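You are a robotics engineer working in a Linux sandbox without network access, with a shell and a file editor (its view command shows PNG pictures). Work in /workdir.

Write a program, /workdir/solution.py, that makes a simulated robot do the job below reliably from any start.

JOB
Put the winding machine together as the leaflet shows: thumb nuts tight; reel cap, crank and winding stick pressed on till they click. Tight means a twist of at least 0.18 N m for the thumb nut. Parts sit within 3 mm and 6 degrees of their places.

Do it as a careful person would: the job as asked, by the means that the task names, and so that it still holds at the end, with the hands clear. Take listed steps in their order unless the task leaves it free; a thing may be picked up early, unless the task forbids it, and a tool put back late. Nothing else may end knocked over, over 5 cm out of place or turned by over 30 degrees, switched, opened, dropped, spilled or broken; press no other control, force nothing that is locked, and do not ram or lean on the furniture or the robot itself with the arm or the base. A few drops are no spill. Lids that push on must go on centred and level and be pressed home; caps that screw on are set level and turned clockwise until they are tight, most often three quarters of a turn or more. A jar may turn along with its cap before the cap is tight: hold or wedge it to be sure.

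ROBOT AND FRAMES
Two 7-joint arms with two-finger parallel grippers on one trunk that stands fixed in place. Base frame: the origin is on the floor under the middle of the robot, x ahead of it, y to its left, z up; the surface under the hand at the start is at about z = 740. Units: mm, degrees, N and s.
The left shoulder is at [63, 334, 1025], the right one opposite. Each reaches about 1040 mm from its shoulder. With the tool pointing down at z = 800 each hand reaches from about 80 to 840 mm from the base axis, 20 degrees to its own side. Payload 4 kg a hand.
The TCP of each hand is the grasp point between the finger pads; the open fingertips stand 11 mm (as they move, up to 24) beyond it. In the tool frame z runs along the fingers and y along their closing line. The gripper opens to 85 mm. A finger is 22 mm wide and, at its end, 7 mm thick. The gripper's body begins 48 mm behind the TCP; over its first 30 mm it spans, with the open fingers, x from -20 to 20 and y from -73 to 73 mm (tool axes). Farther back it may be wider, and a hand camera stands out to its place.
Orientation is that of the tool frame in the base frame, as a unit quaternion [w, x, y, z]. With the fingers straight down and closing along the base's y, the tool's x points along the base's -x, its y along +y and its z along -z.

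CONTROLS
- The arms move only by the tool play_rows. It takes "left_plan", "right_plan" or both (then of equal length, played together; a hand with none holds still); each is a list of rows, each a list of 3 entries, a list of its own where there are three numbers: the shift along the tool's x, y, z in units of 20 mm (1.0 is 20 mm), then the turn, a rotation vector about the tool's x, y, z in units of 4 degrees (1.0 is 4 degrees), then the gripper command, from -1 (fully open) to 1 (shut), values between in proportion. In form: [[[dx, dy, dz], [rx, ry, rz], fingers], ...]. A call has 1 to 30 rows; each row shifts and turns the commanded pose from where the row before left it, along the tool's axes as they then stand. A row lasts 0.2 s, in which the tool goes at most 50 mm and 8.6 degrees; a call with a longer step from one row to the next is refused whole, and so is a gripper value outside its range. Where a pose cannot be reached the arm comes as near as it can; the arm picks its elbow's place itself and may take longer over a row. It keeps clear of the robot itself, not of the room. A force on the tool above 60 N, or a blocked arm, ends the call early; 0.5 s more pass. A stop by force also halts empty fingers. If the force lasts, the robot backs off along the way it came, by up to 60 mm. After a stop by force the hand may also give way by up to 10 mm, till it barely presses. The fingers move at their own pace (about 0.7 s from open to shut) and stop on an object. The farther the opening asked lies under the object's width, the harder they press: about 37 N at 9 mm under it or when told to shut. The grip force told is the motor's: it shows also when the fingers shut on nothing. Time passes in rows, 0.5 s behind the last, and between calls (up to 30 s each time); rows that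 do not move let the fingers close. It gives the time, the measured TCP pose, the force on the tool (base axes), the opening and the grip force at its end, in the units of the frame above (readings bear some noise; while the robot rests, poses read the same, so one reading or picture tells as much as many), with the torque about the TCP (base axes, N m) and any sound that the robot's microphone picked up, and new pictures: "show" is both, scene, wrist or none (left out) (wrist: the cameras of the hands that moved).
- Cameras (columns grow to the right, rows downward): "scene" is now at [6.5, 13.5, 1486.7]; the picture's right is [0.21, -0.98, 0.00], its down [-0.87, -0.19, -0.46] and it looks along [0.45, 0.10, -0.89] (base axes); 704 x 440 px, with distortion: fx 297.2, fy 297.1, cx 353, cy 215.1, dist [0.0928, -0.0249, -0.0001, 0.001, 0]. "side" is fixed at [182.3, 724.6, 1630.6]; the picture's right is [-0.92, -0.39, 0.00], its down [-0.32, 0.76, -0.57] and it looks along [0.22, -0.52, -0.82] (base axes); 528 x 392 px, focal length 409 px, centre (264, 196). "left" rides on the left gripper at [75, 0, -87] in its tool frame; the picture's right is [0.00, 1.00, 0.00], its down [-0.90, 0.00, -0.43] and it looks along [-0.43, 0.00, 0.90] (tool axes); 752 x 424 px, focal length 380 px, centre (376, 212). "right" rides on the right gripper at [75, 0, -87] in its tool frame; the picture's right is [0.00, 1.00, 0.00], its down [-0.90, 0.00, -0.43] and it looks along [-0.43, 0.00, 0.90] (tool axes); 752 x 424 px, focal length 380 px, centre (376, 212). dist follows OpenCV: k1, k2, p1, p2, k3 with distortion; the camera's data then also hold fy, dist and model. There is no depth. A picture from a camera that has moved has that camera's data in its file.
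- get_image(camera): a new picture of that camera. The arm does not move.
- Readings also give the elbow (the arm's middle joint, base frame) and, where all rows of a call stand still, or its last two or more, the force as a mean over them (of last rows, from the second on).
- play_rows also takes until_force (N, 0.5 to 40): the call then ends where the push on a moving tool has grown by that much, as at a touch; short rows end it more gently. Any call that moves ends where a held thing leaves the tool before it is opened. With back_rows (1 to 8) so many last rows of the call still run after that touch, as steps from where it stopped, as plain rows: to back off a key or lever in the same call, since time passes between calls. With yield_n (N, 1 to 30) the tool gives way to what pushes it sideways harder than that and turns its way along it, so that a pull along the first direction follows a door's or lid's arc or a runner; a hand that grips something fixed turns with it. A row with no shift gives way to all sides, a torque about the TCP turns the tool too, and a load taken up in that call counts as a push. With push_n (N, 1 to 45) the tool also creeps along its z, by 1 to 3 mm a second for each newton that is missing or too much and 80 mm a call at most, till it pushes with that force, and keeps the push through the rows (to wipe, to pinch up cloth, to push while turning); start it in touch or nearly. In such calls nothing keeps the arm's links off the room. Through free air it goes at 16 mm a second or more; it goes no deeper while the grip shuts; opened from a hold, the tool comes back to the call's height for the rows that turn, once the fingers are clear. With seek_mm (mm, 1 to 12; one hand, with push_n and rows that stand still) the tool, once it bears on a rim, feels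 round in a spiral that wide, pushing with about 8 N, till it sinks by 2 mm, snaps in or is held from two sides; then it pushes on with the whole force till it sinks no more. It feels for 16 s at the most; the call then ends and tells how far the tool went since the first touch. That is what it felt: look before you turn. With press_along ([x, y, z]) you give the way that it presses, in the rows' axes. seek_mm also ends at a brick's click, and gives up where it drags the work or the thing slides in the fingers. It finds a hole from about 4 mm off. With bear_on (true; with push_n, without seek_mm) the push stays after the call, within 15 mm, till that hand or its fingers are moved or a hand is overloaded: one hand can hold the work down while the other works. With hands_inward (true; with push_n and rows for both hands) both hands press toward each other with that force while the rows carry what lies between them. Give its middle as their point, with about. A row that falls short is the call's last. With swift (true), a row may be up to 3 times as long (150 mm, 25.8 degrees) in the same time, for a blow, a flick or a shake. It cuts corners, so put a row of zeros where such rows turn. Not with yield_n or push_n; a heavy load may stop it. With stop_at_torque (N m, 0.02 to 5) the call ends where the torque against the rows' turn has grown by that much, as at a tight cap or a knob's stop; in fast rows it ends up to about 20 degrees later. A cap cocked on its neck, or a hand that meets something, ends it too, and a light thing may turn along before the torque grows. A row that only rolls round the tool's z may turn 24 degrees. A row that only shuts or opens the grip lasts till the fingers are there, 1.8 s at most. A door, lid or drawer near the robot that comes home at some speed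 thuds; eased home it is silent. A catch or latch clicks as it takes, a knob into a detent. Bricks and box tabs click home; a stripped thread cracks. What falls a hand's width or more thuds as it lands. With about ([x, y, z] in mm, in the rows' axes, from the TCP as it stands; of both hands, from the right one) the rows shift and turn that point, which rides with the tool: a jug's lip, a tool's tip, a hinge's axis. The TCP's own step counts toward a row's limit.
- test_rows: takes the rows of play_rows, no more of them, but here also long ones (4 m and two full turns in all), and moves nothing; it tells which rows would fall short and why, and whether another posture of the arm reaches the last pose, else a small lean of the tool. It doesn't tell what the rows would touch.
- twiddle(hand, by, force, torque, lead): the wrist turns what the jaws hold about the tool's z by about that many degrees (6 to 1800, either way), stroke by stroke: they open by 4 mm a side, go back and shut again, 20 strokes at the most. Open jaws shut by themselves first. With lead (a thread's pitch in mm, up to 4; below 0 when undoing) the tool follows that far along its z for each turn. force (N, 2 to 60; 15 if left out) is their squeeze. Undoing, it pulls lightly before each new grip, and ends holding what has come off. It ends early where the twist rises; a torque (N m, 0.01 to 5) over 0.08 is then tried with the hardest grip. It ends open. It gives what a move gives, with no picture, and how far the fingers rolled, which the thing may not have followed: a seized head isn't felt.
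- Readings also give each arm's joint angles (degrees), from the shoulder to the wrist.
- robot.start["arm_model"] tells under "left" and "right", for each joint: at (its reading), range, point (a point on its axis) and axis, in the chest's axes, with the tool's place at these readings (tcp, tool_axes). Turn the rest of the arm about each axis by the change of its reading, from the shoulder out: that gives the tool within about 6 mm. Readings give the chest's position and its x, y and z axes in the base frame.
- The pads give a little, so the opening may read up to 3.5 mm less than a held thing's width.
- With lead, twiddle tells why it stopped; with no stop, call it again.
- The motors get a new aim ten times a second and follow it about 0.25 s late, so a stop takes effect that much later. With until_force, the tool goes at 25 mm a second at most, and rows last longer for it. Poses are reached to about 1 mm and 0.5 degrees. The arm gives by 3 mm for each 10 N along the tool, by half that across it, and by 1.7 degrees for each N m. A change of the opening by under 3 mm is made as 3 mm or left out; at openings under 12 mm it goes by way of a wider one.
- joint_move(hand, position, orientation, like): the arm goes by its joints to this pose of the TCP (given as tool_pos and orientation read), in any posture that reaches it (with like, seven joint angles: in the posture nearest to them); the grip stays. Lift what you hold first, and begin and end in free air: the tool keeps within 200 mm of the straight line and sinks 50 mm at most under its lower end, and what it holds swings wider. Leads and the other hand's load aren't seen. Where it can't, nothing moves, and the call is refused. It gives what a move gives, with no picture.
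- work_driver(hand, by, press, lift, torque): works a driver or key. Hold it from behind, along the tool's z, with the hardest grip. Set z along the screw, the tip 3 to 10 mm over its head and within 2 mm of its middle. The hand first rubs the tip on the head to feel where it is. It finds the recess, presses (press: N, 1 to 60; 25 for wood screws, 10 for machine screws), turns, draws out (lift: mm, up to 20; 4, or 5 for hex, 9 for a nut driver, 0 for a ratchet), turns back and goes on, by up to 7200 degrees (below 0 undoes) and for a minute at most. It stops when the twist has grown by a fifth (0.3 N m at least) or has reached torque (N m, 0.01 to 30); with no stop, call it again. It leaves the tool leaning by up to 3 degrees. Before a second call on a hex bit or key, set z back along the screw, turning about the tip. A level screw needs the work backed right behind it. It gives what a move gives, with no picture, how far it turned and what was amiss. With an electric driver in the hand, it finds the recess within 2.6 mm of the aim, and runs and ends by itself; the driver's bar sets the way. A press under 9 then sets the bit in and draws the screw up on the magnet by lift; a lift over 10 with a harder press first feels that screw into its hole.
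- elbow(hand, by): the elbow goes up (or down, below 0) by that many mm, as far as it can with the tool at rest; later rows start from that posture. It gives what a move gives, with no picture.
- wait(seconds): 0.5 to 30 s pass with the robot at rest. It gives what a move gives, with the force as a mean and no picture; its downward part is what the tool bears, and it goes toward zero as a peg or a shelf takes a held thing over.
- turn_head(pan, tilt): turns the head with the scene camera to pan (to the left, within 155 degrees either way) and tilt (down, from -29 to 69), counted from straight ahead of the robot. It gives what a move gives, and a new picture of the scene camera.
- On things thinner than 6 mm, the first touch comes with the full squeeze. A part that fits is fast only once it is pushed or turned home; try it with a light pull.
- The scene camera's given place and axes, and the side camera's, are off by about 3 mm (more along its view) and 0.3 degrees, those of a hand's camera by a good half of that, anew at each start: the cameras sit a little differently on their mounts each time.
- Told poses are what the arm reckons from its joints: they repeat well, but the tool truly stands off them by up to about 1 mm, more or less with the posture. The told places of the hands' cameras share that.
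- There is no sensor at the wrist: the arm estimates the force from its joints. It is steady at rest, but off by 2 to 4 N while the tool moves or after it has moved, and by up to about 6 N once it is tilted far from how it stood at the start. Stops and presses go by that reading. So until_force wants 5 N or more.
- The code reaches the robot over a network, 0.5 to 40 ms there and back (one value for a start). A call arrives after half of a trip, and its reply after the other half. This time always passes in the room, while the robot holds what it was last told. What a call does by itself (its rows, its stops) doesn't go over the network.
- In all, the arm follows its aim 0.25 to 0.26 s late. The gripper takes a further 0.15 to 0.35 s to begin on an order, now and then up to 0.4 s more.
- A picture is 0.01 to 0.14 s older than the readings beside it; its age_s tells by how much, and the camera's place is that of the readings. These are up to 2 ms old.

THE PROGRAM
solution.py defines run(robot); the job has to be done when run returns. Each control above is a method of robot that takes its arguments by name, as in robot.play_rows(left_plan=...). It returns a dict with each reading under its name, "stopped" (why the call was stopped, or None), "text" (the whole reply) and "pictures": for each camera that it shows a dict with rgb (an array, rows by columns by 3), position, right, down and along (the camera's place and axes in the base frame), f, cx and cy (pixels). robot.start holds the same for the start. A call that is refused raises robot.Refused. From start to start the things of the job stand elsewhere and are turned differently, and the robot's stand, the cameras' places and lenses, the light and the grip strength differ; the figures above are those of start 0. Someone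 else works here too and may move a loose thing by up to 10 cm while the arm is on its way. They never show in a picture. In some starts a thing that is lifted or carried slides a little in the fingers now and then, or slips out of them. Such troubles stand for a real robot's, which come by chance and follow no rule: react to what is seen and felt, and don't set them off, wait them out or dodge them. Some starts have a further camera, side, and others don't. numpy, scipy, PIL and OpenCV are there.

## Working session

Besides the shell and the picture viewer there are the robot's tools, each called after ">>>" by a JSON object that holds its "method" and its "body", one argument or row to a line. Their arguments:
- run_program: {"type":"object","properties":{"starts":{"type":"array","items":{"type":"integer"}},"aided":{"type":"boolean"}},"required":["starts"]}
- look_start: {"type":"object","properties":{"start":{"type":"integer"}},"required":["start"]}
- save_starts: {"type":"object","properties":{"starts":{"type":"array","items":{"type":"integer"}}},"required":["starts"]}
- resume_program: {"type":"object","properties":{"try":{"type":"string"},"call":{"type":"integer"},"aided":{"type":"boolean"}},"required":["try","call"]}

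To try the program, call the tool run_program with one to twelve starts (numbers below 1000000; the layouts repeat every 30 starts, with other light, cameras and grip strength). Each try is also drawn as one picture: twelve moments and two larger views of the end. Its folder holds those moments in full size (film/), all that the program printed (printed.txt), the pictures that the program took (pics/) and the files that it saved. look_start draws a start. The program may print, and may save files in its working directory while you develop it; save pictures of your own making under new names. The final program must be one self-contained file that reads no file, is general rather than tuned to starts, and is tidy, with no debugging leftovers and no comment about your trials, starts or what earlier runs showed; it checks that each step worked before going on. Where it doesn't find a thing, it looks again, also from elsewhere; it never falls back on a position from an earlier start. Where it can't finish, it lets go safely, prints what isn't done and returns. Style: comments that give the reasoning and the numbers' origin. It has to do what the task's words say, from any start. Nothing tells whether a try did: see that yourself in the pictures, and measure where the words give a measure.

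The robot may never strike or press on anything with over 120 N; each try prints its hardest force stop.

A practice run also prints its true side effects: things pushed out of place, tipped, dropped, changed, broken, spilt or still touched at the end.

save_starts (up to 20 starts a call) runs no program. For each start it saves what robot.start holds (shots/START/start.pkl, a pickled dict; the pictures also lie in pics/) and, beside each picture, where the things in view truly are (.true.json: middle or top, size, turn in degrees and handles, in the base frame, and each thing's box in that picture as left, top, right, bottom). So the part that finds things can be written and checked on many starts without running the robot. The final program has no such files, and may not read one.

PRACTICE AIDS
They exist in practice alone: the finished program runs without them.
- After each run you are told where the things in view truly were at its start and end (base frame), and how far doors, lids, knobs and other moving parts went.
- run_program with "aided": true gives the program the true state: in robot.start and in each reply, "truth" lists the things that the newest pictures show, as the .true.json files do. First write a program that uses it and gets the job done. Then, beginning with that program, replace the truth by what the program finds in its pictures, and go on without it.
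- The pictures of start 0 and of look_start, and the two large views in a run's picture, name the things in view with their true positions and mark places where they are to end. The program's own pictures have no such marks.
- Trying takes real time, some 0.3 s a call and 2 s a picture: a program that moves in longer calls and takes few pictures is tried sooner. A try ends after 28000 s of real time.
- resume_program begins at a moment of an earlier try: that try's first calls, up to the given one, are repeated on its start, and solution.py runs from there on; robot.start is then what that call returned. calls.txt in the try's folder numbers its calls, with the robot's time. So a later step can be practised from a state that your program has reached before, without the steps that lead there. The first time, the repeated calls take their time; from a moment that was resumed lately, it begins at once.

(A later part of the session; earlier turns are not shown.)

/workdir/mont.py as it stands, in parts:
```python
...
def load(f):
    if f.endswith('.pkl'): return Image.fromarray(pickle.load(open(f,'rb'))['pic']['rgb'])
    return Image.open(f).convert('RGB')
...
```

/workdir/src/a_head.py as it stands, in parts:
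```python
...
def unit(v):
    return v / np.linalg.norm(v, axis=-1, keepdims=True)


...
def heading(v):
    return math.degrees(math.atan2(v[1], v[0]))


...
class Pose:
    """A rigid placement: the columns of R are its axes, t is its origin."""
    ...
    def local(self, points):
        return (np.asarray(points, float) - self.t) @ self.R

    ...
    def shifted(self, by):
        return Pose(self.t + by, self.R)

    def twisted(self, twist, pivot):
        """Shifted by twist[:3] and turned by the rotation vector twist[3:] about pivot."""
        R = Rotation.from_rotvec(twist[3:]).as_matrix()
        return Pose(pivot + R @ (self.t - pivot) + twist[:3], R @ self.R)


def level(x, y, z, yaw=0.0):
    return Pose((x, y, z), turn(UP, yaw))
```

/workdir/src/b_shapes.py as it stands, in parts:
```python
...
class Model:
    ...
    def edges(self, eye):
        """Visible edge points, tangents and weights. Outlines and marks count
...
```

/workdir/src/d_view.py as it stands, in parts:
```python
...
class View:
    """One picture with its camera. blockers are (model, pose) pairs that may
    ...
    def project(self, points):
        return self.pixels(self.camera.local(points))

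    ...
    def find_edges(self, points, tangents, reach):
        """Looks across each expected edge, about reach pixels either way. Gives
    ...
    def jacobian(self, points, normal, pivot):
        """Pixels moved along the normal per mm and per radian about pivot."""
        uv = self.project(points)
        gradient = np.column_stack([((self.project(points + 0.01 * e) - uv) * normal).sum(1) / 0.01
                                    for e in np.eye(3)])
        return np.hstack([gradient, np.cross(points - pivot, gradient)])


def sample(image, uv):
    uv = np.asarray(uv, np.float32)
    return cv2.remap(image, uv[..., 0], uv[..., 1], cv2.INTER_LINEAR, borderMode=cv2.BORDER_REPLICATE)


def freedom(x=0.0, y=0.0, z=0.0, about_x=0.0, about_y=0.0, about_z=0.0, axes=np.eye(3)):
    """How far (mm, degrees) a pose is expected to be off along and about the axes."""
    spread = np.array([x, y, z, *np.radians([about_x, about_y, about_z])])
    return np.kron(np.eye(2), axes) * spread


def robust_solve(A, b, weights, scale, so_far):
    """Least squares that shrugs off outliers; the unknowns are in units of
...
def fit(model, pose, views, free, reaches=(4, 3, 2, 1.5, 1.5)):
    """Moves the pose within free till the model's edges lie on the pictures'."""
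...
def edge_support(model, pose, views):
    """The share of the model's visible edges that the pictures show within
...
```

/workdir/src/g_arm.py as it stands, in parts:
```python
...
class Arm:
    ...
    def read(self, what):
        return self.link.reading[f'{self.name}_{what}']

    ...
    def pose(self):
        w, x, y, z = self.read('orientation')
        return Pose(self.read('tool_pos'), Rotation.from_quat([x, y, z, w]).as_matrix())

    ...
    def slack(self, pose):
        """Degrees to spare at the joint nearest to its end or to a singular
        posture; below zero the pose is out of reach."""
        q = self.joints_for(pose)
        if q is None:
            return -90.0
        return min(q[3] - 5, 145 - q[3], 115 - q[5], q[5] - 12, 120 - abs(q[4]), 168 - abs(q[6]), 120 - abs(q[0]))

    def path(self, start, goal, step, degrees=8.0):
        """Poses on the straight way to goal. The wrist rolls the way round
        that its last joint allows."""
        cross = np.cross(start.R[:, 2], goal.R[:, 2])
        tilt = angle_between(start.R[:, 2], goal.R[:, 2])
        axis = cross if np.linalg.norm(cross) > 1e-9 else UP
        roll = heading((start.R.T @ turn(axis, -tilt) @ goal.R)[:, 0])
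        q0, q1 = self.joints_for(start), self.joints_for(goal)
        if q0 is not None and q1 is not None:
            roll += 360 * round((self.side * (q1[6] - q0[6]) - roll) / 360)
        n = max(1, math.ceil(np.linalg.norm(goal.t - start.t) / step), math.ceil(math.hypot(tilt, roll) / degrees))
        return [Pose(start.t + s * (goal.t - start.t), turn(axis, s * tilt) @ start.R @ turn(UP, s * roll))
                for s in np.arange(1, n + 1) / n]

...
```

View /tmp/m.png

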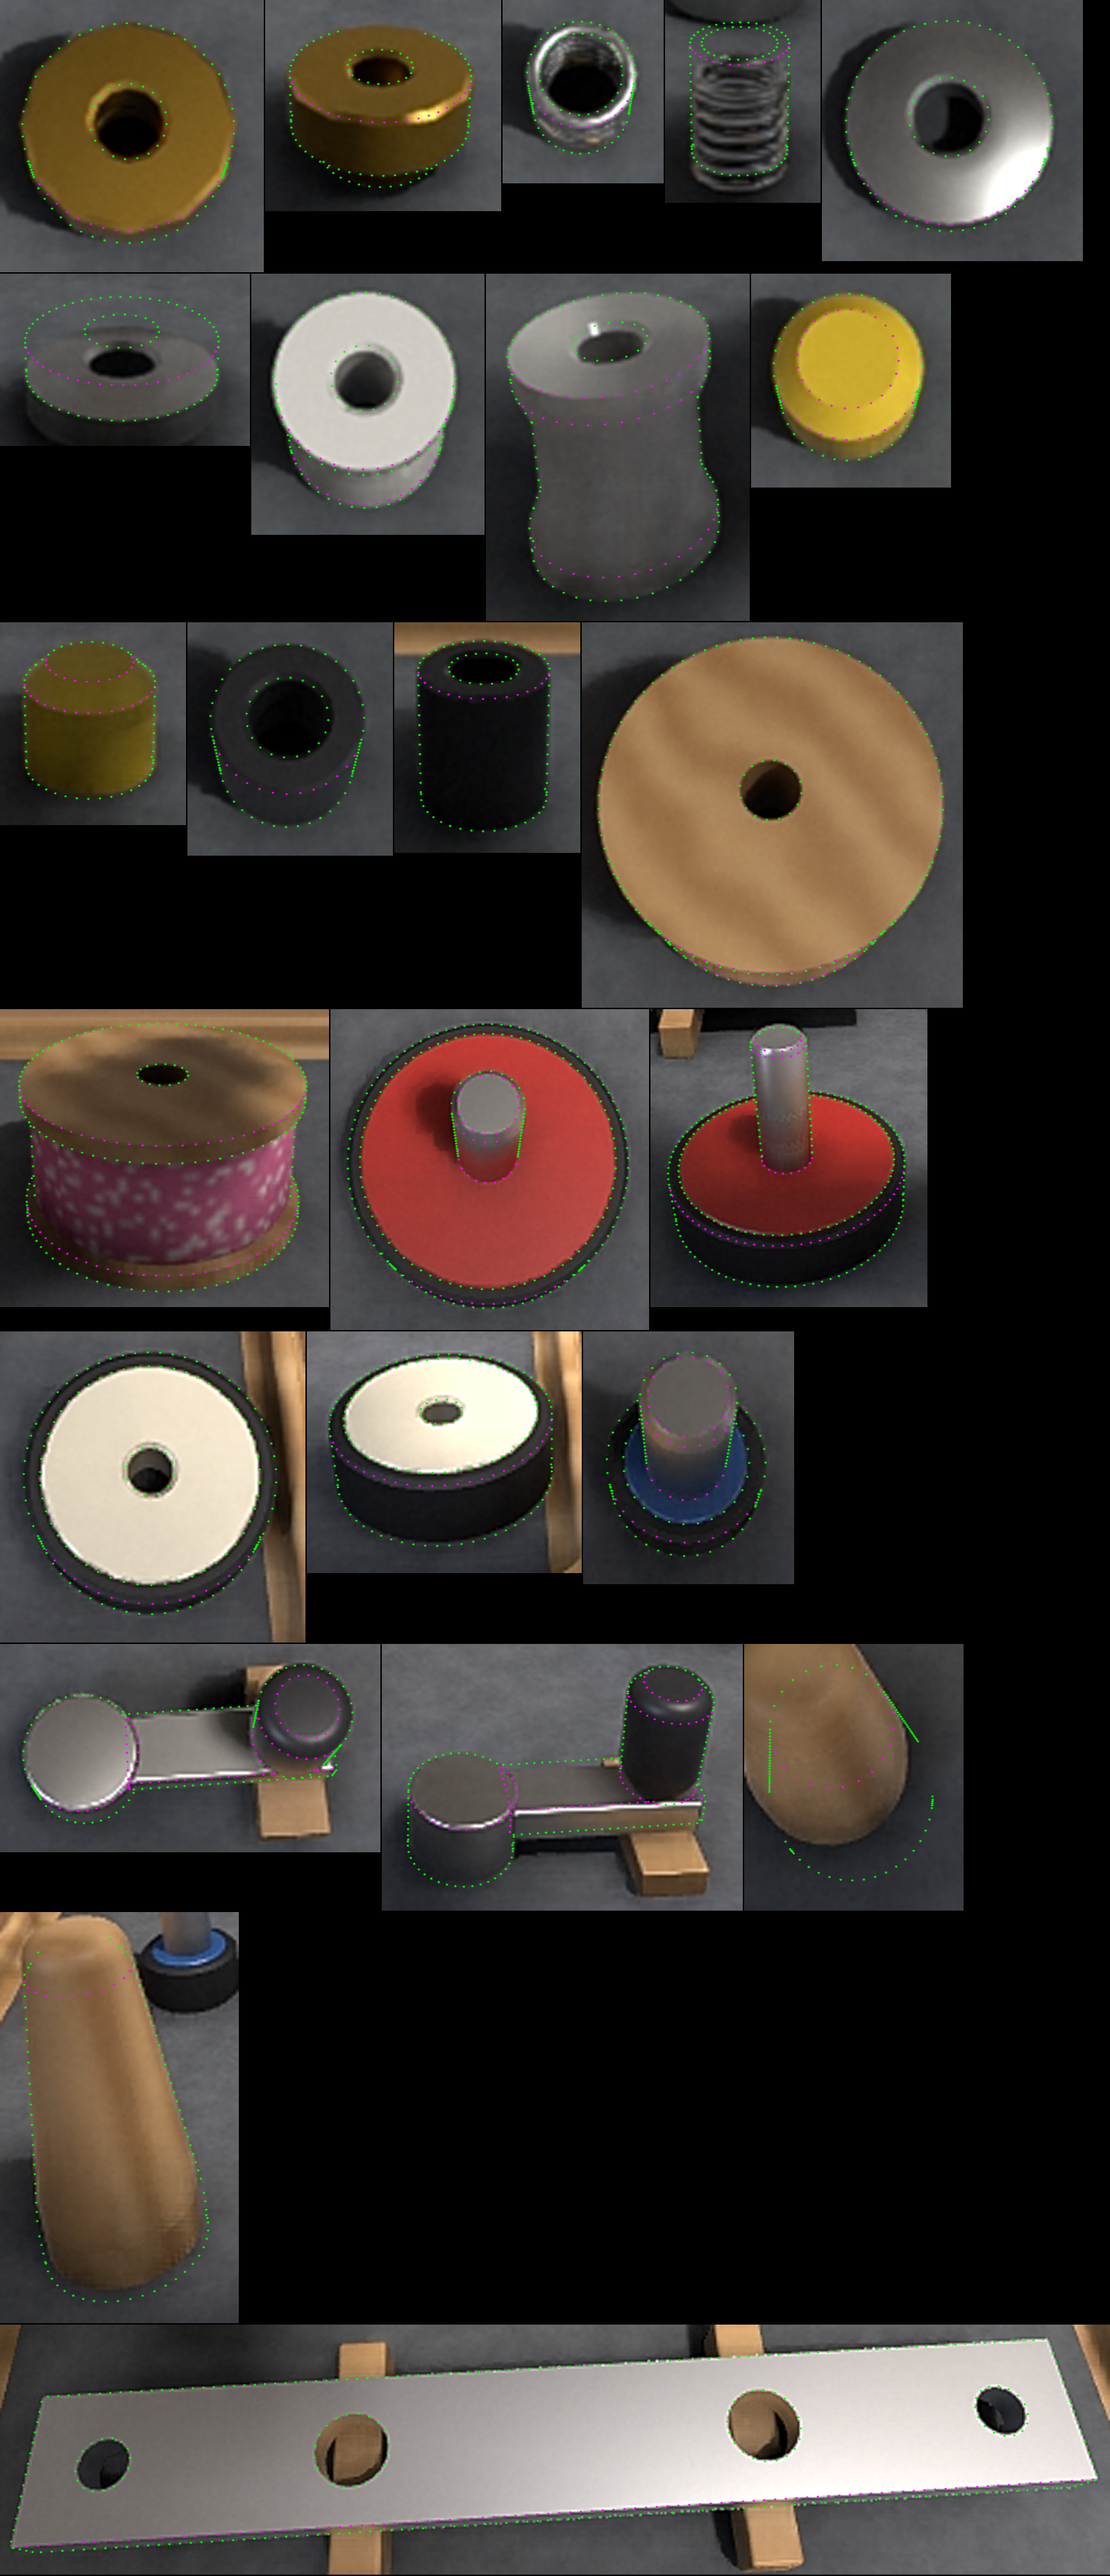

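```bash
cd /workdir; cat > src/e_find.py <<'E'

# ---------------------------------------------------------------- finding things

def greenness(rgb):
    r, g, b = np.moveaxis(rgb + 5, -1, 0)
    return np.minimum((g - r) / (g + r) + (g - b) / (g + b), 0.25)


def greyness(rgb):
    """High on the trays' felt, low on wood."""
    r, _, b = np.moveaxis(rgb + 5, -1, 0)
    return np.minimum((b - r) / (b + r), 0.1)


def find_patch(view, colour, size, around, reach, yaws):
    """The level rectangle of that size within reach of a point that stands out
    most from its border in the colour measure. Gives its pose and contrast."""
    cell, border = 3.0, 4                               # mm, cells
    inner = np.round(np.array(size) / cell / 2).astype(int) * 2 + 1
    outer = inner + 2 * border
    ticks = np.arange(-reach - max(size) / 2 - 20, reach + max(size) / 2 + 21, cell)
    grid = np.stack([*np.meshgrid(ticks, ticks), np.zeros((len(ticks),) * 2)], -1)
    measure, best = colour(cv2.GaussianBlur(view.rgb, (0, 0), 0.8)), (None, -np.inf)
    for yaw in yaws:
        frame = level(*around, yaw)
        top_view = sample(measure, view.project(frame(grid)))
        inside, whole = (cv2.boxFilter(top_view, -1, tuple(map(int, k)), normalize=False) for k in (inner, outer))
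        contrast = inside / inner.prod() - (whole - inside) / (outer.prod() - inner.prod())
        contrast[np.abs(grid).max(-1) > reach] = -np.inf
        at = np.unravel_index(contrast.argmax(), contrast.shape)
        if contrast[at] > best[1]:
            best = (Pose(frame(grid[at]), frame.R), contrast[at])
    return best


def calibrate(views, plate):
    """Finds how a hand camera sits on its mount, and the plate's pose, from
    pictures of the plate taken with the hand turned different ways."""
    on_table = freedom(10, 10, 0, 0, 0, 2)
    on_mount = freedom(1.5, 1.5, 3, 0.2, 0.2, 0.2)      # as stated for these cameras
    of_arm = freedom(0.25, 0.25, 0.25, 0.04, 0.04, 0.04)    # the arm's own error from pose to pose
    seen = [fit(PLATE, plate, [view], freedom(5, 5, 3, 0, 0, 1), (14, 10, 7, 5, 3, 2)) for view in views]
    unknowns, placed = np.zeros(12 + 6 * len(views)), plate
    for reach in (3, 2, 1.5, 1.5):
        rows = []
        for k, (view, near) in enumerate(zip(views, seen)):
            points, tangents, weights = view.edges(PLATE, near)
            normal, offset, clear = view.find_edges(points, tangents, reach)
            offset += ((view.project(points) - view.project(placed(near.local(points)))) * normal).sum(1)
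            A = np.zeros((len(points), len(unknowns)))
            A[:, :6] = view.jacobian(points, normal, placed.t) @ on_table
            A[:, 6:12] = -view.jacobian(points, normal, view.camera.t) @ np.kron(np.eye(2), view.camera.R) @ on_mount
            A[:, 12 + 6 * k:18 + 6 * k] = -view.jacobian(points, normal, view.tool.t) @ of_arm
            rows.append((A, offset, weights * clear))
        A, b, w = (np.concatenate(column) for column in zip(*rows))
        unknowns += robust_solve(A, b, w, 4 if reach == 3 else 0.7 * reach, unknowns)
        placed = plate.twisted(on_table @ unknowns[:6], plate.t)
        mount_error = Pose().twisted(on_mount @ unknowns[6:12], np.zeros(3))
        for k, view in enumerate(views):
            view.camera = (view.told @ mount_error).twisted(of_arm @ unknowns[12 + 6 * k:18 + 6 * k], view.tool.t)
        seen = [placed] * len(views)
    return mount_error, placed, edge_support(PLATE, placed, views)[0]

E
python3 - <<'E'
s=open('src/g_arm.py').read()
s=s.replace('''    def path(self, start''','''    def within_reach(self, pose):
        """The pose, drawn in toward easy reach till the arm can take it."""
        away = (pose.t - self.shoulder) * [1, 1, 0]
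        inward = unit(away) * np.sign(450 - np.linalg.norm(away))
        return next((p for p in (pose.shifted(d * inward) for d in range(0, 300, 5)) if self.slack(p) > 3), pose)

    def path(self, start''')
open('src/g_arm.py','w').write(s)
E
cat > t_patch.py <<'E'
from dev import *
for s in range(30):
    d=pickle.load(open(f'shots/{s}/start.pkl','rb')); v=View(d['pictures']['scene'])
    t=time.time()
    p,c=find_patch(v,greenness,(280,130),(560,0,748),350,range(-120,-59,3))
    o=[f'{s} {p.t[:2].round()} {heading(p.R[:,0]):.0f} c={c:.2f}']
    for side in (1,-1):
        q,c=find_patch(v,greyness,(240,266),p((-310*side,-10,-3)),90,range(-114,-65,2))
        o.append(f'{p.local(q.t)[:2].round()} {heading(q.R[:,0]):.0f} c={c:.2f}')
    print(' | '.join(o),[round(x) for x in d['left_joint angles']],[round(x) for x in d['right_joint angles']])
E
python3 t_patch.py
```

```text
0 [473.  63.] -90 c=0.13 | [-290.  -38.] -92 c=0.23 | [311. -49.] -88 c=0.22 [35, 26, 71, 77, -24, 94, -147] [45, 18, 1, 70, 0, 92, 136]
1 [677. -39.] -90 c=0.12 | [-297.  -31.] -88 c=0.24 | [340. -34.] -90 c=0.18 [-25, 25, -55, 80, 20, 86, 151] [0, 21, -38, 86, 13, 78, 141]
2 [527.  60.] -90 c=0.13 | [-295.  -28.] -90 c=0.22 | [342. -42.] -98 c=0.21 [36, 26, 78, 94, -25, 81, -135] [37, 16, -6, 86, 2, 78, 136]
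3 [674. -93.] -90 c=0.12 | [-295.   -6.] -88 c=0.20 | [307. -52.] -86 c=0.19 [-3, 13, -32, 84, 7, 84, 151] [-6, 18, -45, 77, 13, 90, 143]
4 [524. -42.] -90 c=0.12 | [-294.  -33.] -88 c=0.23 | [330. -53.] -92 c=0.21 [-8, 26, -37, 83, 16, 76, 151] [-5, 30, -40, 79, 19, 78, 145]
5 [623.  63.] -90 c=0.13 | [-298.  -37.] -90 c=0.24 | [298. -34.] -90 c=0.24 [134, -52, 75, 96, 50, 98, 122] [20, 24, -20, 76, 8, 82, 140]
6 [524.  12.] -90 c=0.13 | [-296.  -35.] -92 c=0.25 | [298. -34.] -90 c=0.25 [28, 25, 48, 85, -19, 79, -158] [0, 20, -38, 87, 12, 77, 142]
7 [575. 105.] -90 c=0.12 | [-298.  -34.] -90 c=0.25 | [336. -46.] -96 c=0.19 [12, 12, 38, 92, -8, 78, -153] [40, 19, -5, 89, 2, 72, 135]
8 [521. 108.] -90 c=0.12 | [-289.  -31.] -90 c=0.24 | [323. -32.] -104 c=0.21 [8, 22, 35, 79, -12, 83, -153] [42, 20, -3, 87, 1, 74, 135]
9 [578.  63.] -90 c=0.12 | [-301.  -34.] -90 c=0.22 | [326. -45.] -84 c=0.20 [24, 27, 51, 82, -21, 80, -153] [23, 22, -15, 67, 5, 92, 143]
10 [572.  12.] -90 c=0.12 | [-301.  -34.] -90 c=0.23 | [298. -34.] -90 c=0.21 [124, -42, 76, 93, 41, 97, 134] [18, 22, -20, 76, 8, 83, 142]
11 [677. -90.] -90 c=0.12 | [-301.  -34.] -90 c=0.21 | [297. -43.] -92 c=0.20 [-31, 19, -68, 88, 17, 85, 142] [-17, 32, -56, 81, 26, 81, 141]
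12 [470. -45.] -90 c=0.12 | [-298.  -34.] -90 c=0.24 | [317. -38.] -94 c=0.22 [49, 11, 62, 85, -10, 89, -168] [6, 20, -32, 79, 11, 84, 142]
13 [527.  57.] -90 c=0.11 | [-301.  -34.] -90 c=0.25 | [304. -67.] -90 c=0.21 [-9, 24, 36, 72, -14, 88, -137] [42, 21, -4, 90, 1, 69, 134]
14 [572. -90.] -90 c=0.13 | [-301.  -34.] -90 c=0.25 | [322. -41.] -96 c=0.21 [-22, 30, -60, 79, 26, 85, 144] [-21, 18, -59, 84, 15, 87, 143]
15 [581. -36.] -90 c=0.12 | [-293.  -29.] -92 c=0.22 | [336. -35.] -92 c=0.20 [-4, 21, -26, 83, 9, 77, 158] [-15, 15, -47, 88, 11, 82, 148]
16 [521.   3.] -90 c=0.13 | [-301.  -34.] -90 c=0.25 | [321. -32.] -94 c=0.21 [-50, 30, -82, 92, 30, 84, 146] [21, 22, -18, 72, 7, 86, 142]
17 [518. 111.] -90 c=0.12 | [-285.  -30.] -88 c=0.24 | [290. -41.] -88 c=0.23 [10, 14, 31, 79, -7, 88, -160] [45, 15, 3, 74, -1, 90, 138]
18 [668. -36.] -90 c=0.12 | [-298.  -34.] -90 c=0.24 | [298. -31.] -90 c=0.22 [-10, 23, -34, 85, 13, 76, 155] [-27, 32, -68, 79, 30, 88, 141]
19 [470.   6.] -90 c=0.13 | [-290.  -32.] -92 c=0.25 | [298. -34.] -90 c=0.24 [16, 18, 38, 92, -11, 75, -156] [10, 36, -32, 68, 18, 81, 140]
20 [623. 111.] -90 c=0.12 | [-298.  -34.] -90 c=0.21 | [331. -40.] -90 c=0.19 [14, 12, 44, 90, -8, 82, -150] [42, 15, 0, 80, 0, 85, 138]
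21 [533.  63.] -90 c=0.12 | [-301.  -37.] -90 c=0.22 | [326. -45.] -84 c=0.21 [-45, 23, -72, 83, 22, 89, 155] [8, 24, -34, 82, 13, 78, 138]
22 [575.   9.] -90 c=0.12 | [-288.  -39.] -88 c=0.26 | [314. -31.] -86 c=0.21 [-36, 33, -70, 79, 30, 88, 149] [32, 23, -3, 78, 1, 78, 146]
23 [623.  15.] -90 c=0.12 | [-298.  -34.] -90 c=0.23 | [300. -44.] -86 c=0.21 [-31, 34, -50, 86, 26, 73, 158] [-2, 32, -40, 75, 20, 80, 142]
24 [575.   0.] -90 c=0.12 | [-298.  -37.] -90 c=0.23 | [316. -38.] -96 c=0.22 [-23, 12, -50, 90, 9, 82, 153] [6, 18, -31, 71, 9, 93, 144]
25 [521. 105.] -90 c=0.13 | [-298.  -34.] -90 c=0.25 | [348. -38.] -100 c=0.22 [16, 11, 38, 86, -7, 86, -158] [44, 18, 0, 69, 0, 93, 136]
26 [572.   9.] -90 c=0.13 | [-295.  -37.] -90 c=0.24 | [330. -60.] -88 c=0.23 [133, -31, 98, 91, 31, 85, 143] [39, 13, -2, 75, 0, 92, 139]
27 [572. 114.] -90 c=0.12 | [-295.  -37.] -90 c=0.23 | [331. -34.] -98 c=0.19 [61, 18, 86, 85, -18, 93, -156] [34, 15, -10, 84, 3, 80, 136]
28 [524.  15.] -90 c=0.12 | [-293.  -29.] -92 c=0.23 | [331. -57.] -86 c=0.22 [-41, 35, -72, 80, 33, 89, 151] [1, 34, -39, 74, 21, 79, 140]
29 [521. -39.] -90 c=0.13 | [-298.  -34.] -90 c=0.25 | [327. -47.] -92 c=0.22 [-46, 40, -95, 86, 40, 96, 135] [5, 22, -36, 81, 13, 81, 139]
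```

```bash
cd /workdir; ls; cat build.sh; wc -l src/*; cat dev.py
```

```text
__pycache__
build.sh
crop.py
dev.py
geo.py
lib0.py
mont.py
pics
runs
shots
solution.py
src
start0
t_base.py
t_parts.py
t_patch.py
x1.py
#!/bin/bash
# usage: build.sh [extra dev file ...]
cd /workdir; cat src/[a-z]_*.py "$@" > solution.py; python3 -m py_compile solution.py
   66 src/a_head.py
  152 src/b_shapes.py
   75 src/c_parts.py
  132 src/d_view.py
   63 src/e_find.py
  170 src/g_arm.py
  658 total
"""dev helpers: exec the sources into this namespace"""
import glob,pickle,json,sys,time,os
for _f in sorted(glob.glob('/workdir/src/[a-y]_*.py')): exec(compile(open(_f).read(),_f,'exec'))
from PIL import Image
def PK(f): return pickle.load(open(f,'rb'))['pic']
def overlay(view,items,box=None,sc=3,gain=1.3,pad=14):
    """items: (model,pose[,colour])"""
    pts=[(view.project(view.edges(it[0],it[1])[0]),view.edges(it[0],it[1])[2],it[2] if len(it)>2 else (0,255,0)) for it in items]
    if box is None:
        c=view.project(items[0][1](items[0][0].skin)); box=(*(c.min(0)-pad),*(c.max(0)+pad))
    x0,y0,x1,y1=[int(v) for v in box]; x0=min(max(x0,0),view.size[0]-8);y0=min(max(y0,0),view.size[1]-8);x1=max(min(x1,view.size[0]),x0+8);y1=max(min(y1,view.size[1]),y0+8)
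    im=np.clip(view.rgb[y0:y1,x0:x1]*gain,0,255).astype('uint8')
    im=cv2.resize(im,None,fx=sc,fy=sc,interpolation=cv2.INTER_CUBIC)
    for uv,w,col in pts:
        for (u,v),ww in zip(uv,w):
            cv2.circle(im,(int(((u-x0+.5)*sc-.5)*16),int(((v-y0+.5)*sc-.5)*16)),16 if sc>1.5 else 8,col if ww==1 else (255,0,255),-1,cv2.LINE_AA,4)
    return np.ascontiguousarray(im[::-1,::-1]) if view.dist is None else im
def sheet(ims,out='/tmp/m.png',width=1600):
    x=y=h=0;pos=[]
    for m in ims:
        if x+m.shape[1]>width and x: x=0;y+=h;h=0
        pos.append((x,y));x+=m.shape[1]+2;h=max(h,m.shape[0]+2)
    W=np.zeros((y+h,max(p[0]+m.shape[1] for p,m in zip(pos,ims)),3),'uint8')
    for (x,y),m in zip(pos,ims): W[y:y+m.shape[0],x:x+m.shape[1]]=m
    Image.fromarray(W).save(out)
def label(im,s):
    im=np.ascontiguousarray(im)
    for i,t in enumerate(s.split('\n')): cv2.putText(im,t,(2,12+13*i),0,0.42,(255,255,0),1,cv2.LINE_AA)
    return im
```

```bash
cd /workdir; cat src/a_head.py src/b_shapes.py src/c_parts.py
```

```text
"""Put the winding machine together as its leaflet shows."""
import math

import cv2
import numpy as np
from scipy.spatial.transform import Rotation

# ---------------------------------------------------------------- geometry

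UP = np.array([0.0, 0.0, 1.0])


def unit(v):
    return v / np.linalg.norm(v, axis=-1, keepdims=True)


def turn(axis, degrees):
    return Rotation.from_rotvec(unit(np.asarray(axis, float)) * math.radians(degrees)).as_matrix()


def rotvec(matrix):
    return Rotation.from_matrix(matrix).as_rotvec()


def angle_between(a, b):
    return math.degrees(math.acos(np.clip(unit(a) @ unit(b), -1, 1)))


def heading(v):
    return math.degrees(math.atan2(v[1], v[0]))


def wrap(degrees):
    return (degrees + 180) % 360 - 180


class Pose:
    """A rigid placement: the columns of R are its axes, t is its origin."""

    def __init__(self, t=(0, 0, 0), R=np.eye(3)):
        self.t, self.R = np.array(t, float), np.array(R, float)

    def __matmul__(self, other):
        return Pose(self(other.t), self.R @ other.R)

    def __call__(self, points):
        return np.asarray(points, float) @ self.R.T + self.t

    def local(self, points):
        return (np.asarray(points, float) - self.t) @ self.R

    def inverse(self):
        return Pose(-self.t @ self.R, self.R.T)

    def shifted(self, by):
        return Pose(self.t + by, self.R)

    def twisted(self, twist, pivot):
        """Shifted by twist[:3] and turned by the rotation vector twist[3:] about pivot."""
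        R = Rotation.from_rotvec(twist[3:]).as_matrix()
        return Pose(pivot + R @ (self.t - pivot) + twist[:3], R @ self.R)


def level(x, y, z, yaw=0.0):
    return Pose((x, y, z), turn(UP, yaw))


# ---------------------------------------------------------------- shapes

def ring(radius, z, centre=(0, 0), spacing=2.0):
    """Points round a level circle, their tangents and their outward directions."""
    n = max(12, 4 * round(math.pi * radius / spacing / 2))
    a = (np.arange(n) + 0.5) * 2 * math.pi / n
    out = np.column_stack([np.cos(a), np.sin(a), np.zeros(n)])
    return out * radius + [centre[0], centre[1], z], np.cross(UP, out), out


def segment(a, b, spacing=2.0):
    """Points along a line and their tangents."""
    a, b = np.array(a, float), np.array(b, float)
    n = max(1, round(np.linalg.norm(b - a) / spacing))
    return a + np.outer((np.arange(n) + 0.5) / n, b - a), np.tile(unit(b - a), (n, 1))


class Lathe:
    """A turned solid. The profile lists (radius, height, colour of the band
    that begins there) from the bottom up; a level band is a face."""

    def __init__(self, profile, centre=(0, 0), rims=None):
        self.profile, self.centre = profile, np.array([centre[0], centre[1], 0.0])
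        self.r = np.array([p[0] for p in profile], float)
        self.z = np.array([p[1] for p in profile], float)
        self.rims = range(len(profile)) if rims is None else rims
        self.lo = self.centre + [-self.r.max(), -self.r.max(), self.z.min()]
        self.hi = self.centre + [self.r.max(), self.r.max(), self.z.max()]

    def contains(self, points, margin=0.0):
        p = points - self.centre
        radius = np.interp(p[..., 2], self.z + 1e-6 * np.arange(len(self.z)), self.r)
        return ((p[..., 2] > self.z[0] - margin) & (p[..., 2] < self.z[-1] + margin)
                & (p[..., 0] ** 2 + p[..., 1] ** 2 < np.maximum(radius + margin, 0) ** 2))

    def creases(self, spacing):
        return [ring(self.r[i], self.z[i], self.centre, spacing)[:2] for i in self.rims if self.r[i] > 0]

    def flanks(self, eye, spacing):
        """The lines along which the view from eye grazes each band."""
        e, lines = eye - self.centre, []
        for r0, z0, r1, z1 in zip(self.r, self.z, self.r[1:], self.z[1:]):
            if z1 - z0 < 2:
                continue
            cosine = (r0 + (r1 - r0) / (z1 - z0) * (e[2] - z0)) / max(math.hypot(e[0], e[1]), 1e-6)
            for side in (-1, 1) if abs(cosine) < 1 else ():
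                a = math.atan2(e[1], e[0]) + side * math.acos(cosine)
                out = np.array([math.cos(a), math.sin(a), 0])
                lines.append(segment(self.centre + r0 * out + z0 * UP, self.centre + r1 * out + z1 * UP, spacing))
        return lines

    def skin(self, spacing):
        """Surface points, their normals and their colour, band by band."""
        for (r0, z0, colour), (r1, z1, _) in zip(self.profile, self.profile[1:]):
            length = math.hypot(r1 - r0, z1 - z0)
            n = max(1, round(length / spacing))
            for s in (np.arange(n) + 0.5) / n:
                points, _, out = ring(r0 + s * (r1 - r0), z0 + s * (z1 - z0), self.centre, spacing)
                yield points, (out * (z1 - z0) - UP * (r1 - r0)) / length, colour


class Box:
    """A box whose edges are rounded with the radius given."""

    def __init__(self, lo, hi, colour=None, rounding=0.0):
        self.lo, self.hi = np.array(lo, float), np.array(hi, float)
        self.colour, self.rounding = colour, rounding

    def contains(self, points, margin=0.0):
        beyond = np.maximum(self.lo - points, points - self.hi) + self.rounding
        outside = np.sqrt((np.maximum(beyond, 0) ** 2).sum(-1))
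        return outside + np.minimum(beyond.max(-1), 0) < self.rounding + margin

    def corners(self, spacing):
        """The twelve lines round which the edges are rounded, each with its way out."""
        lo, hi = self.lo + self.rounding, self.hi - self.rounding
        for along in np.eye(3):
            for i, j in ((-1, -1), (-1, 1), (1, -1), (1, 1)):
                out = i * np.roll(along, 1) + j * np.roll(along, 2)
                yield (*segment(np.where(out > 0, hi, lo), np.where(out + along > 0, hi, lo), spacing), out)

    def creases(self, spacing):
        return [] if self.rounding else [line[:2] for line in self.corners(spacing)]

    def flanks(self, eye, spacing):
        lines = []
        for points, tangents, out in self.corners(spacing) if self.rounding else ():
            normal = unit(np.cross(tangents[0], eye - points[0]))
            normal *= np.sign(normal @ out)
            if (normal * out > -1e-9).all():
                lines.append((points + self.rounding * normal, tangents))
        return lines

    def skin(self, spacing):
        counts = np.maximum(1, np.round((self.hi - self.lo) / spacing)).astype(int)
        ticks = [lo + (np.arange(n) + 0.5) / n * (hi - lo) for lo, hi, n in zip(self.lo, self.hi, counts)]
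        for k in range(3):
            for sign, bound in ((-1, self.lo), (1, self.hi)):
                axes = [[bound[k]] if i == k else ticks[i] for i in range(3)]
                points = np.stack(np.meshgrid(*axes), -1).reshape(-1, 3)
                yield points, np.tile(sign * np.eye(3)[k], (len(points), 1)), self.colour


class Model:
    """Solids, plus marks: lines on their faces, such as the mouths of holes."""

    def __init__(self, solids, marks=(), spacing=2.0, crease_weight=0.4):
        self.solids, self.spacing, self.crease_weight = solids, spacing, crease_weight
        self.lo = np.min([s.lo for s in solids], 0)
        self.hi = np.max([s.hi for s in solids], 0)
        self.middle = (self.lo + self.hi) / 2
        self.marks = [mark[:2] for mark in marks]
        self.creases = [line for s in solids for line in s.creases(spacing)]
        bands = [band for s in solids for band in s.skin(2 * spacing)]
        self.skin = np.vstack([b[0] for b in bands])
        self.normals = np.vstack([b[1] for b in bands])
        self.colours = np.concatenate([[b[2] or ''] * len(b[0]) for b in bands])

    def contains(self, points, margin=0.0):
        inside = np.zeros(points.shape[:-1], bool)
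        near = ((points > self.lo - margin) & (points < self.hi + margin)).all(-1)
        if near.any():
            close = points[near]
            inside[near] = np.any([s.contains(close, margin) for s in self.solids], 0)
        return inside

    def hides(self, points, eye, margin=-0.25):
        """Which points are behind this model for the eye (all in the model's frame)."""
        rays = unit(eye - points)
        with np.errstate(divide='ignore', invalid='ignore'):
            a, b = (self.lo - margin - points) / rays, (self.hi + margin - points) / rays
        enter = np.maximum(np.fmin(a, b).max(1), 0)
        leave = np.minimum(np.fmax(a, b).min(1), np.linalg.norm(eye - points, axis=1) - 25)
        hidden, hit = np.zeros(len(points), bool), leave > enter
        if hit.any():
            steps = enter[hit, None] + np.outer(leave[hit] - enter[hit], np.linspace(0.01, 1, 32) ** 1.5)
            hidden[hit] = self.contains(points[hit, None] + steps[..., None] * rays[hit, None], margin).any(1)
        return hidden

    def edges(self, eye):
        """Visible edge points, tangents and weights. Outlines and marks count
        fully; a crease between two faces of one colour may hardly show."""
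        flanks = [line for s in self.solids for line in s.flanks(eye, self.spacing)]
        lines = self.creases + flanks + self.marks
        points, tangents = (np.vstack([line[k] for line in lines]) for k in (0, 1))
        crease = np.arange(len(points)) < sum(len(line[0]) for line in self.creases)
        inward = self.contains(points + unit(points - eye), -0.02)
        weights = np.where(crease & inward, self.crease_weight, 1.0)
        keep = ~self.hides(points, eye) & (weights > 0)
        return points[keep], tangents[keep], weights[keep]


# ---------------------------------------------------------------- the kit
# Sizes in mm, measured from hand-camera pictures of the kit. A part's frame
# has its origin in the middle of its underside, on its bore, and z up.

TABLE = 740.0
PLATE_THICKNESS, TRAY_FLOOR = 8.0, 5.0

# Pins of the base plate: place in the plate's frame (x along it to the right,
# y away from the label, z = 0 on its top), radius and height.
PINS = {'spindle': (-3.5, 30, 3, 20), 'idler': (28, 30, 3, 20), 'drive': (75.5, 30, 3, 20),
        'left stud': (-50, 30, 4, 41), 'right stud': (122, 30, 4, 41), 'tension': (-35, -38, 4, 45),
        'roller': (30, -42, 3, 29), 'reel': (-105, -25, 4, 39)}


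def plate_model():
    solids = [Box((-140, -65, -PLATE_THICKNESS), (140, 65, 0), 'green', rounding=2)]
    label = [(57, -52, 0.2), (127, -52, 0.2), (127, -40, 0.2), (57, -40, 0.2)]
    marks = [segment(label[i - 1], label[i]) for i in range(4)]
    for name, (x, y, radius, height) in PINS.items():
        solids.append(Lathe([(radius, 0, None), (radius, height - 2, None), (radius - 1.6, height - 0.4, None)],
                            (x, y), rims=(1, 2)))
        if name in ('spindle', 'idler', 'drive'):       # the wheels run on brass washers
            solids.append(Lathe([(8, 0, None), (8, 3, None)], (x, y), rims=()))
            marks.append(ring(8, 3, (x, y)))
    return Model(solids, marks, crease_weight=0)


def wheel_model(radius, colour, shaft):
    face = radius - 2.5                                 # the rest is the rubber tyre
    solids = [Lathe([(3.5, 0, colour), (face, 0, 'black'), (radius, 0.6, 'black'), (radius, 13.4, 'black'),
                     (face, 14, colour), (6 if shaft else 4, 14, None)], rims=(2, 3))]
    marks = [ring(face, 14), ring(face, 0), ring(3.6, 0)]
    if shaft:
        solids.append(Lathe([(6, 14, 'steel'), (6, 46, None), (5, 47, 'steel'), (0, 47, None)]))
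    else:
        marks.append(ring(3.6, 14))
    return Model(solids, marks)


def bored(profile, bore, rims=None, spacing=1.5):
    """A turned part with a bore right through."""
    height = profile[-1][1]
    return Model([Lathe(profile, rims=rims)], [ring(bore, 0, spacing=spacing), ring(bore, height, spacing=spacing)],
                 spacing)


PLATE = plate_model()
MODELS = {
    'spindle wheel': wheel_model(12, 'blue', True),
    'idler wheel': wheel_model(19, 'white', False),
    'drive wheel': wheel_model(28, 'red', True),
    'sleeve': bored([(5, 0, 'black'), (9, 0, 'black'), (9, 20, 'black'), (5, 20, None)], 4.8, (1, 2)),
    'bridge bar': Model([Box((-100, -14, 0), (100, 14, 8), 'steel')],
                        [ring(r, z, (x, 0)) for x, r in ((-86, 5), (-39.5, 7), (39.5, 7), (86, 5)) for z in (0, 8)]),
    'thumb nut': bored([(5, 0, 'brass'), (8.5, 0, 'brass'), (8.5, 5, 'brass'), (12.7, 5, 'brass'), (12.7, 13.3, 'brass'),
                        (12, 14, 'brass'), (5, 14, None)], 4.6, (1, 3, 4)),
    'disc': bored([(5, 0, 'steel'), (8, 0, 'steel'), (8, 2, 'steel'), (13, 2, 'steel'), (13, 7, 'steel'), (5.5, 8, None)],
                  5, (1, 3, 4)),
    'spring': bored([(5, 0, None), (6.5, 0, 'steel'), (6.5, 16, 'steel'), (5, 16, None)], 5, (1, 2), 1.2),
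    'roller': bored([(4, 0, 'white'), (10, 0, 'white'), (10, 3, 'white'), (8.5, 7, 'white'), (8.5, 17, 'white'),
                     (10, 21, 'white'), (10, 24, 'white'), (4, 24, None)], 3.7, (1, 2, 5, 6)),
    'reel': bored([(5, 0, 'wood'), (25, 0, 'wood'), (25, 3, 'wood'), (23.5, 3, 'pink'), (23.5, 23, 'wood'),
                   (25, 23, 'wood'), (25, 26, 'wood'), (5, 26, None)], 4.5, (1, 2, 5, 6), 2.0),
    'cap': Model([Lathe([(4.5, 0, 'yellow'), (9, 0, 'yellow'), (9, 13, 'yellow'), (6, 16, 'yellow'), (0, 16, None)],
                        rims=(1, 2, 3))], [ring(4.2, 0)], 1.5),
    'stick': Model([Lathe([(6, 0, 'wood'), (14, 0, 'wood'), (14, 8, 'wood'), (8, 56, 'wood'), (5, 60, 'wood'), (0, 60, None)],
                          rims=(1, 3))], [ring(6, 0)]),
    # The crank's x points from the hub to the knob.
    'crank': Model([Lathe([(6, 0, 'steel'), (10, 0, 'steel'), (10, 14, 'steel'), (0, 14, None)], rims=(1, 2)),
                    Box((8, -6, 8), (44, 6, 14), 'steel'),
                    Lathe([(7, 14, 'black'), (7.5, 33, 'black'), (5, 36, 'black'), (0, 36, None)], (37, 0))],
                   [ring(6, 0)], 1.5),
}
```

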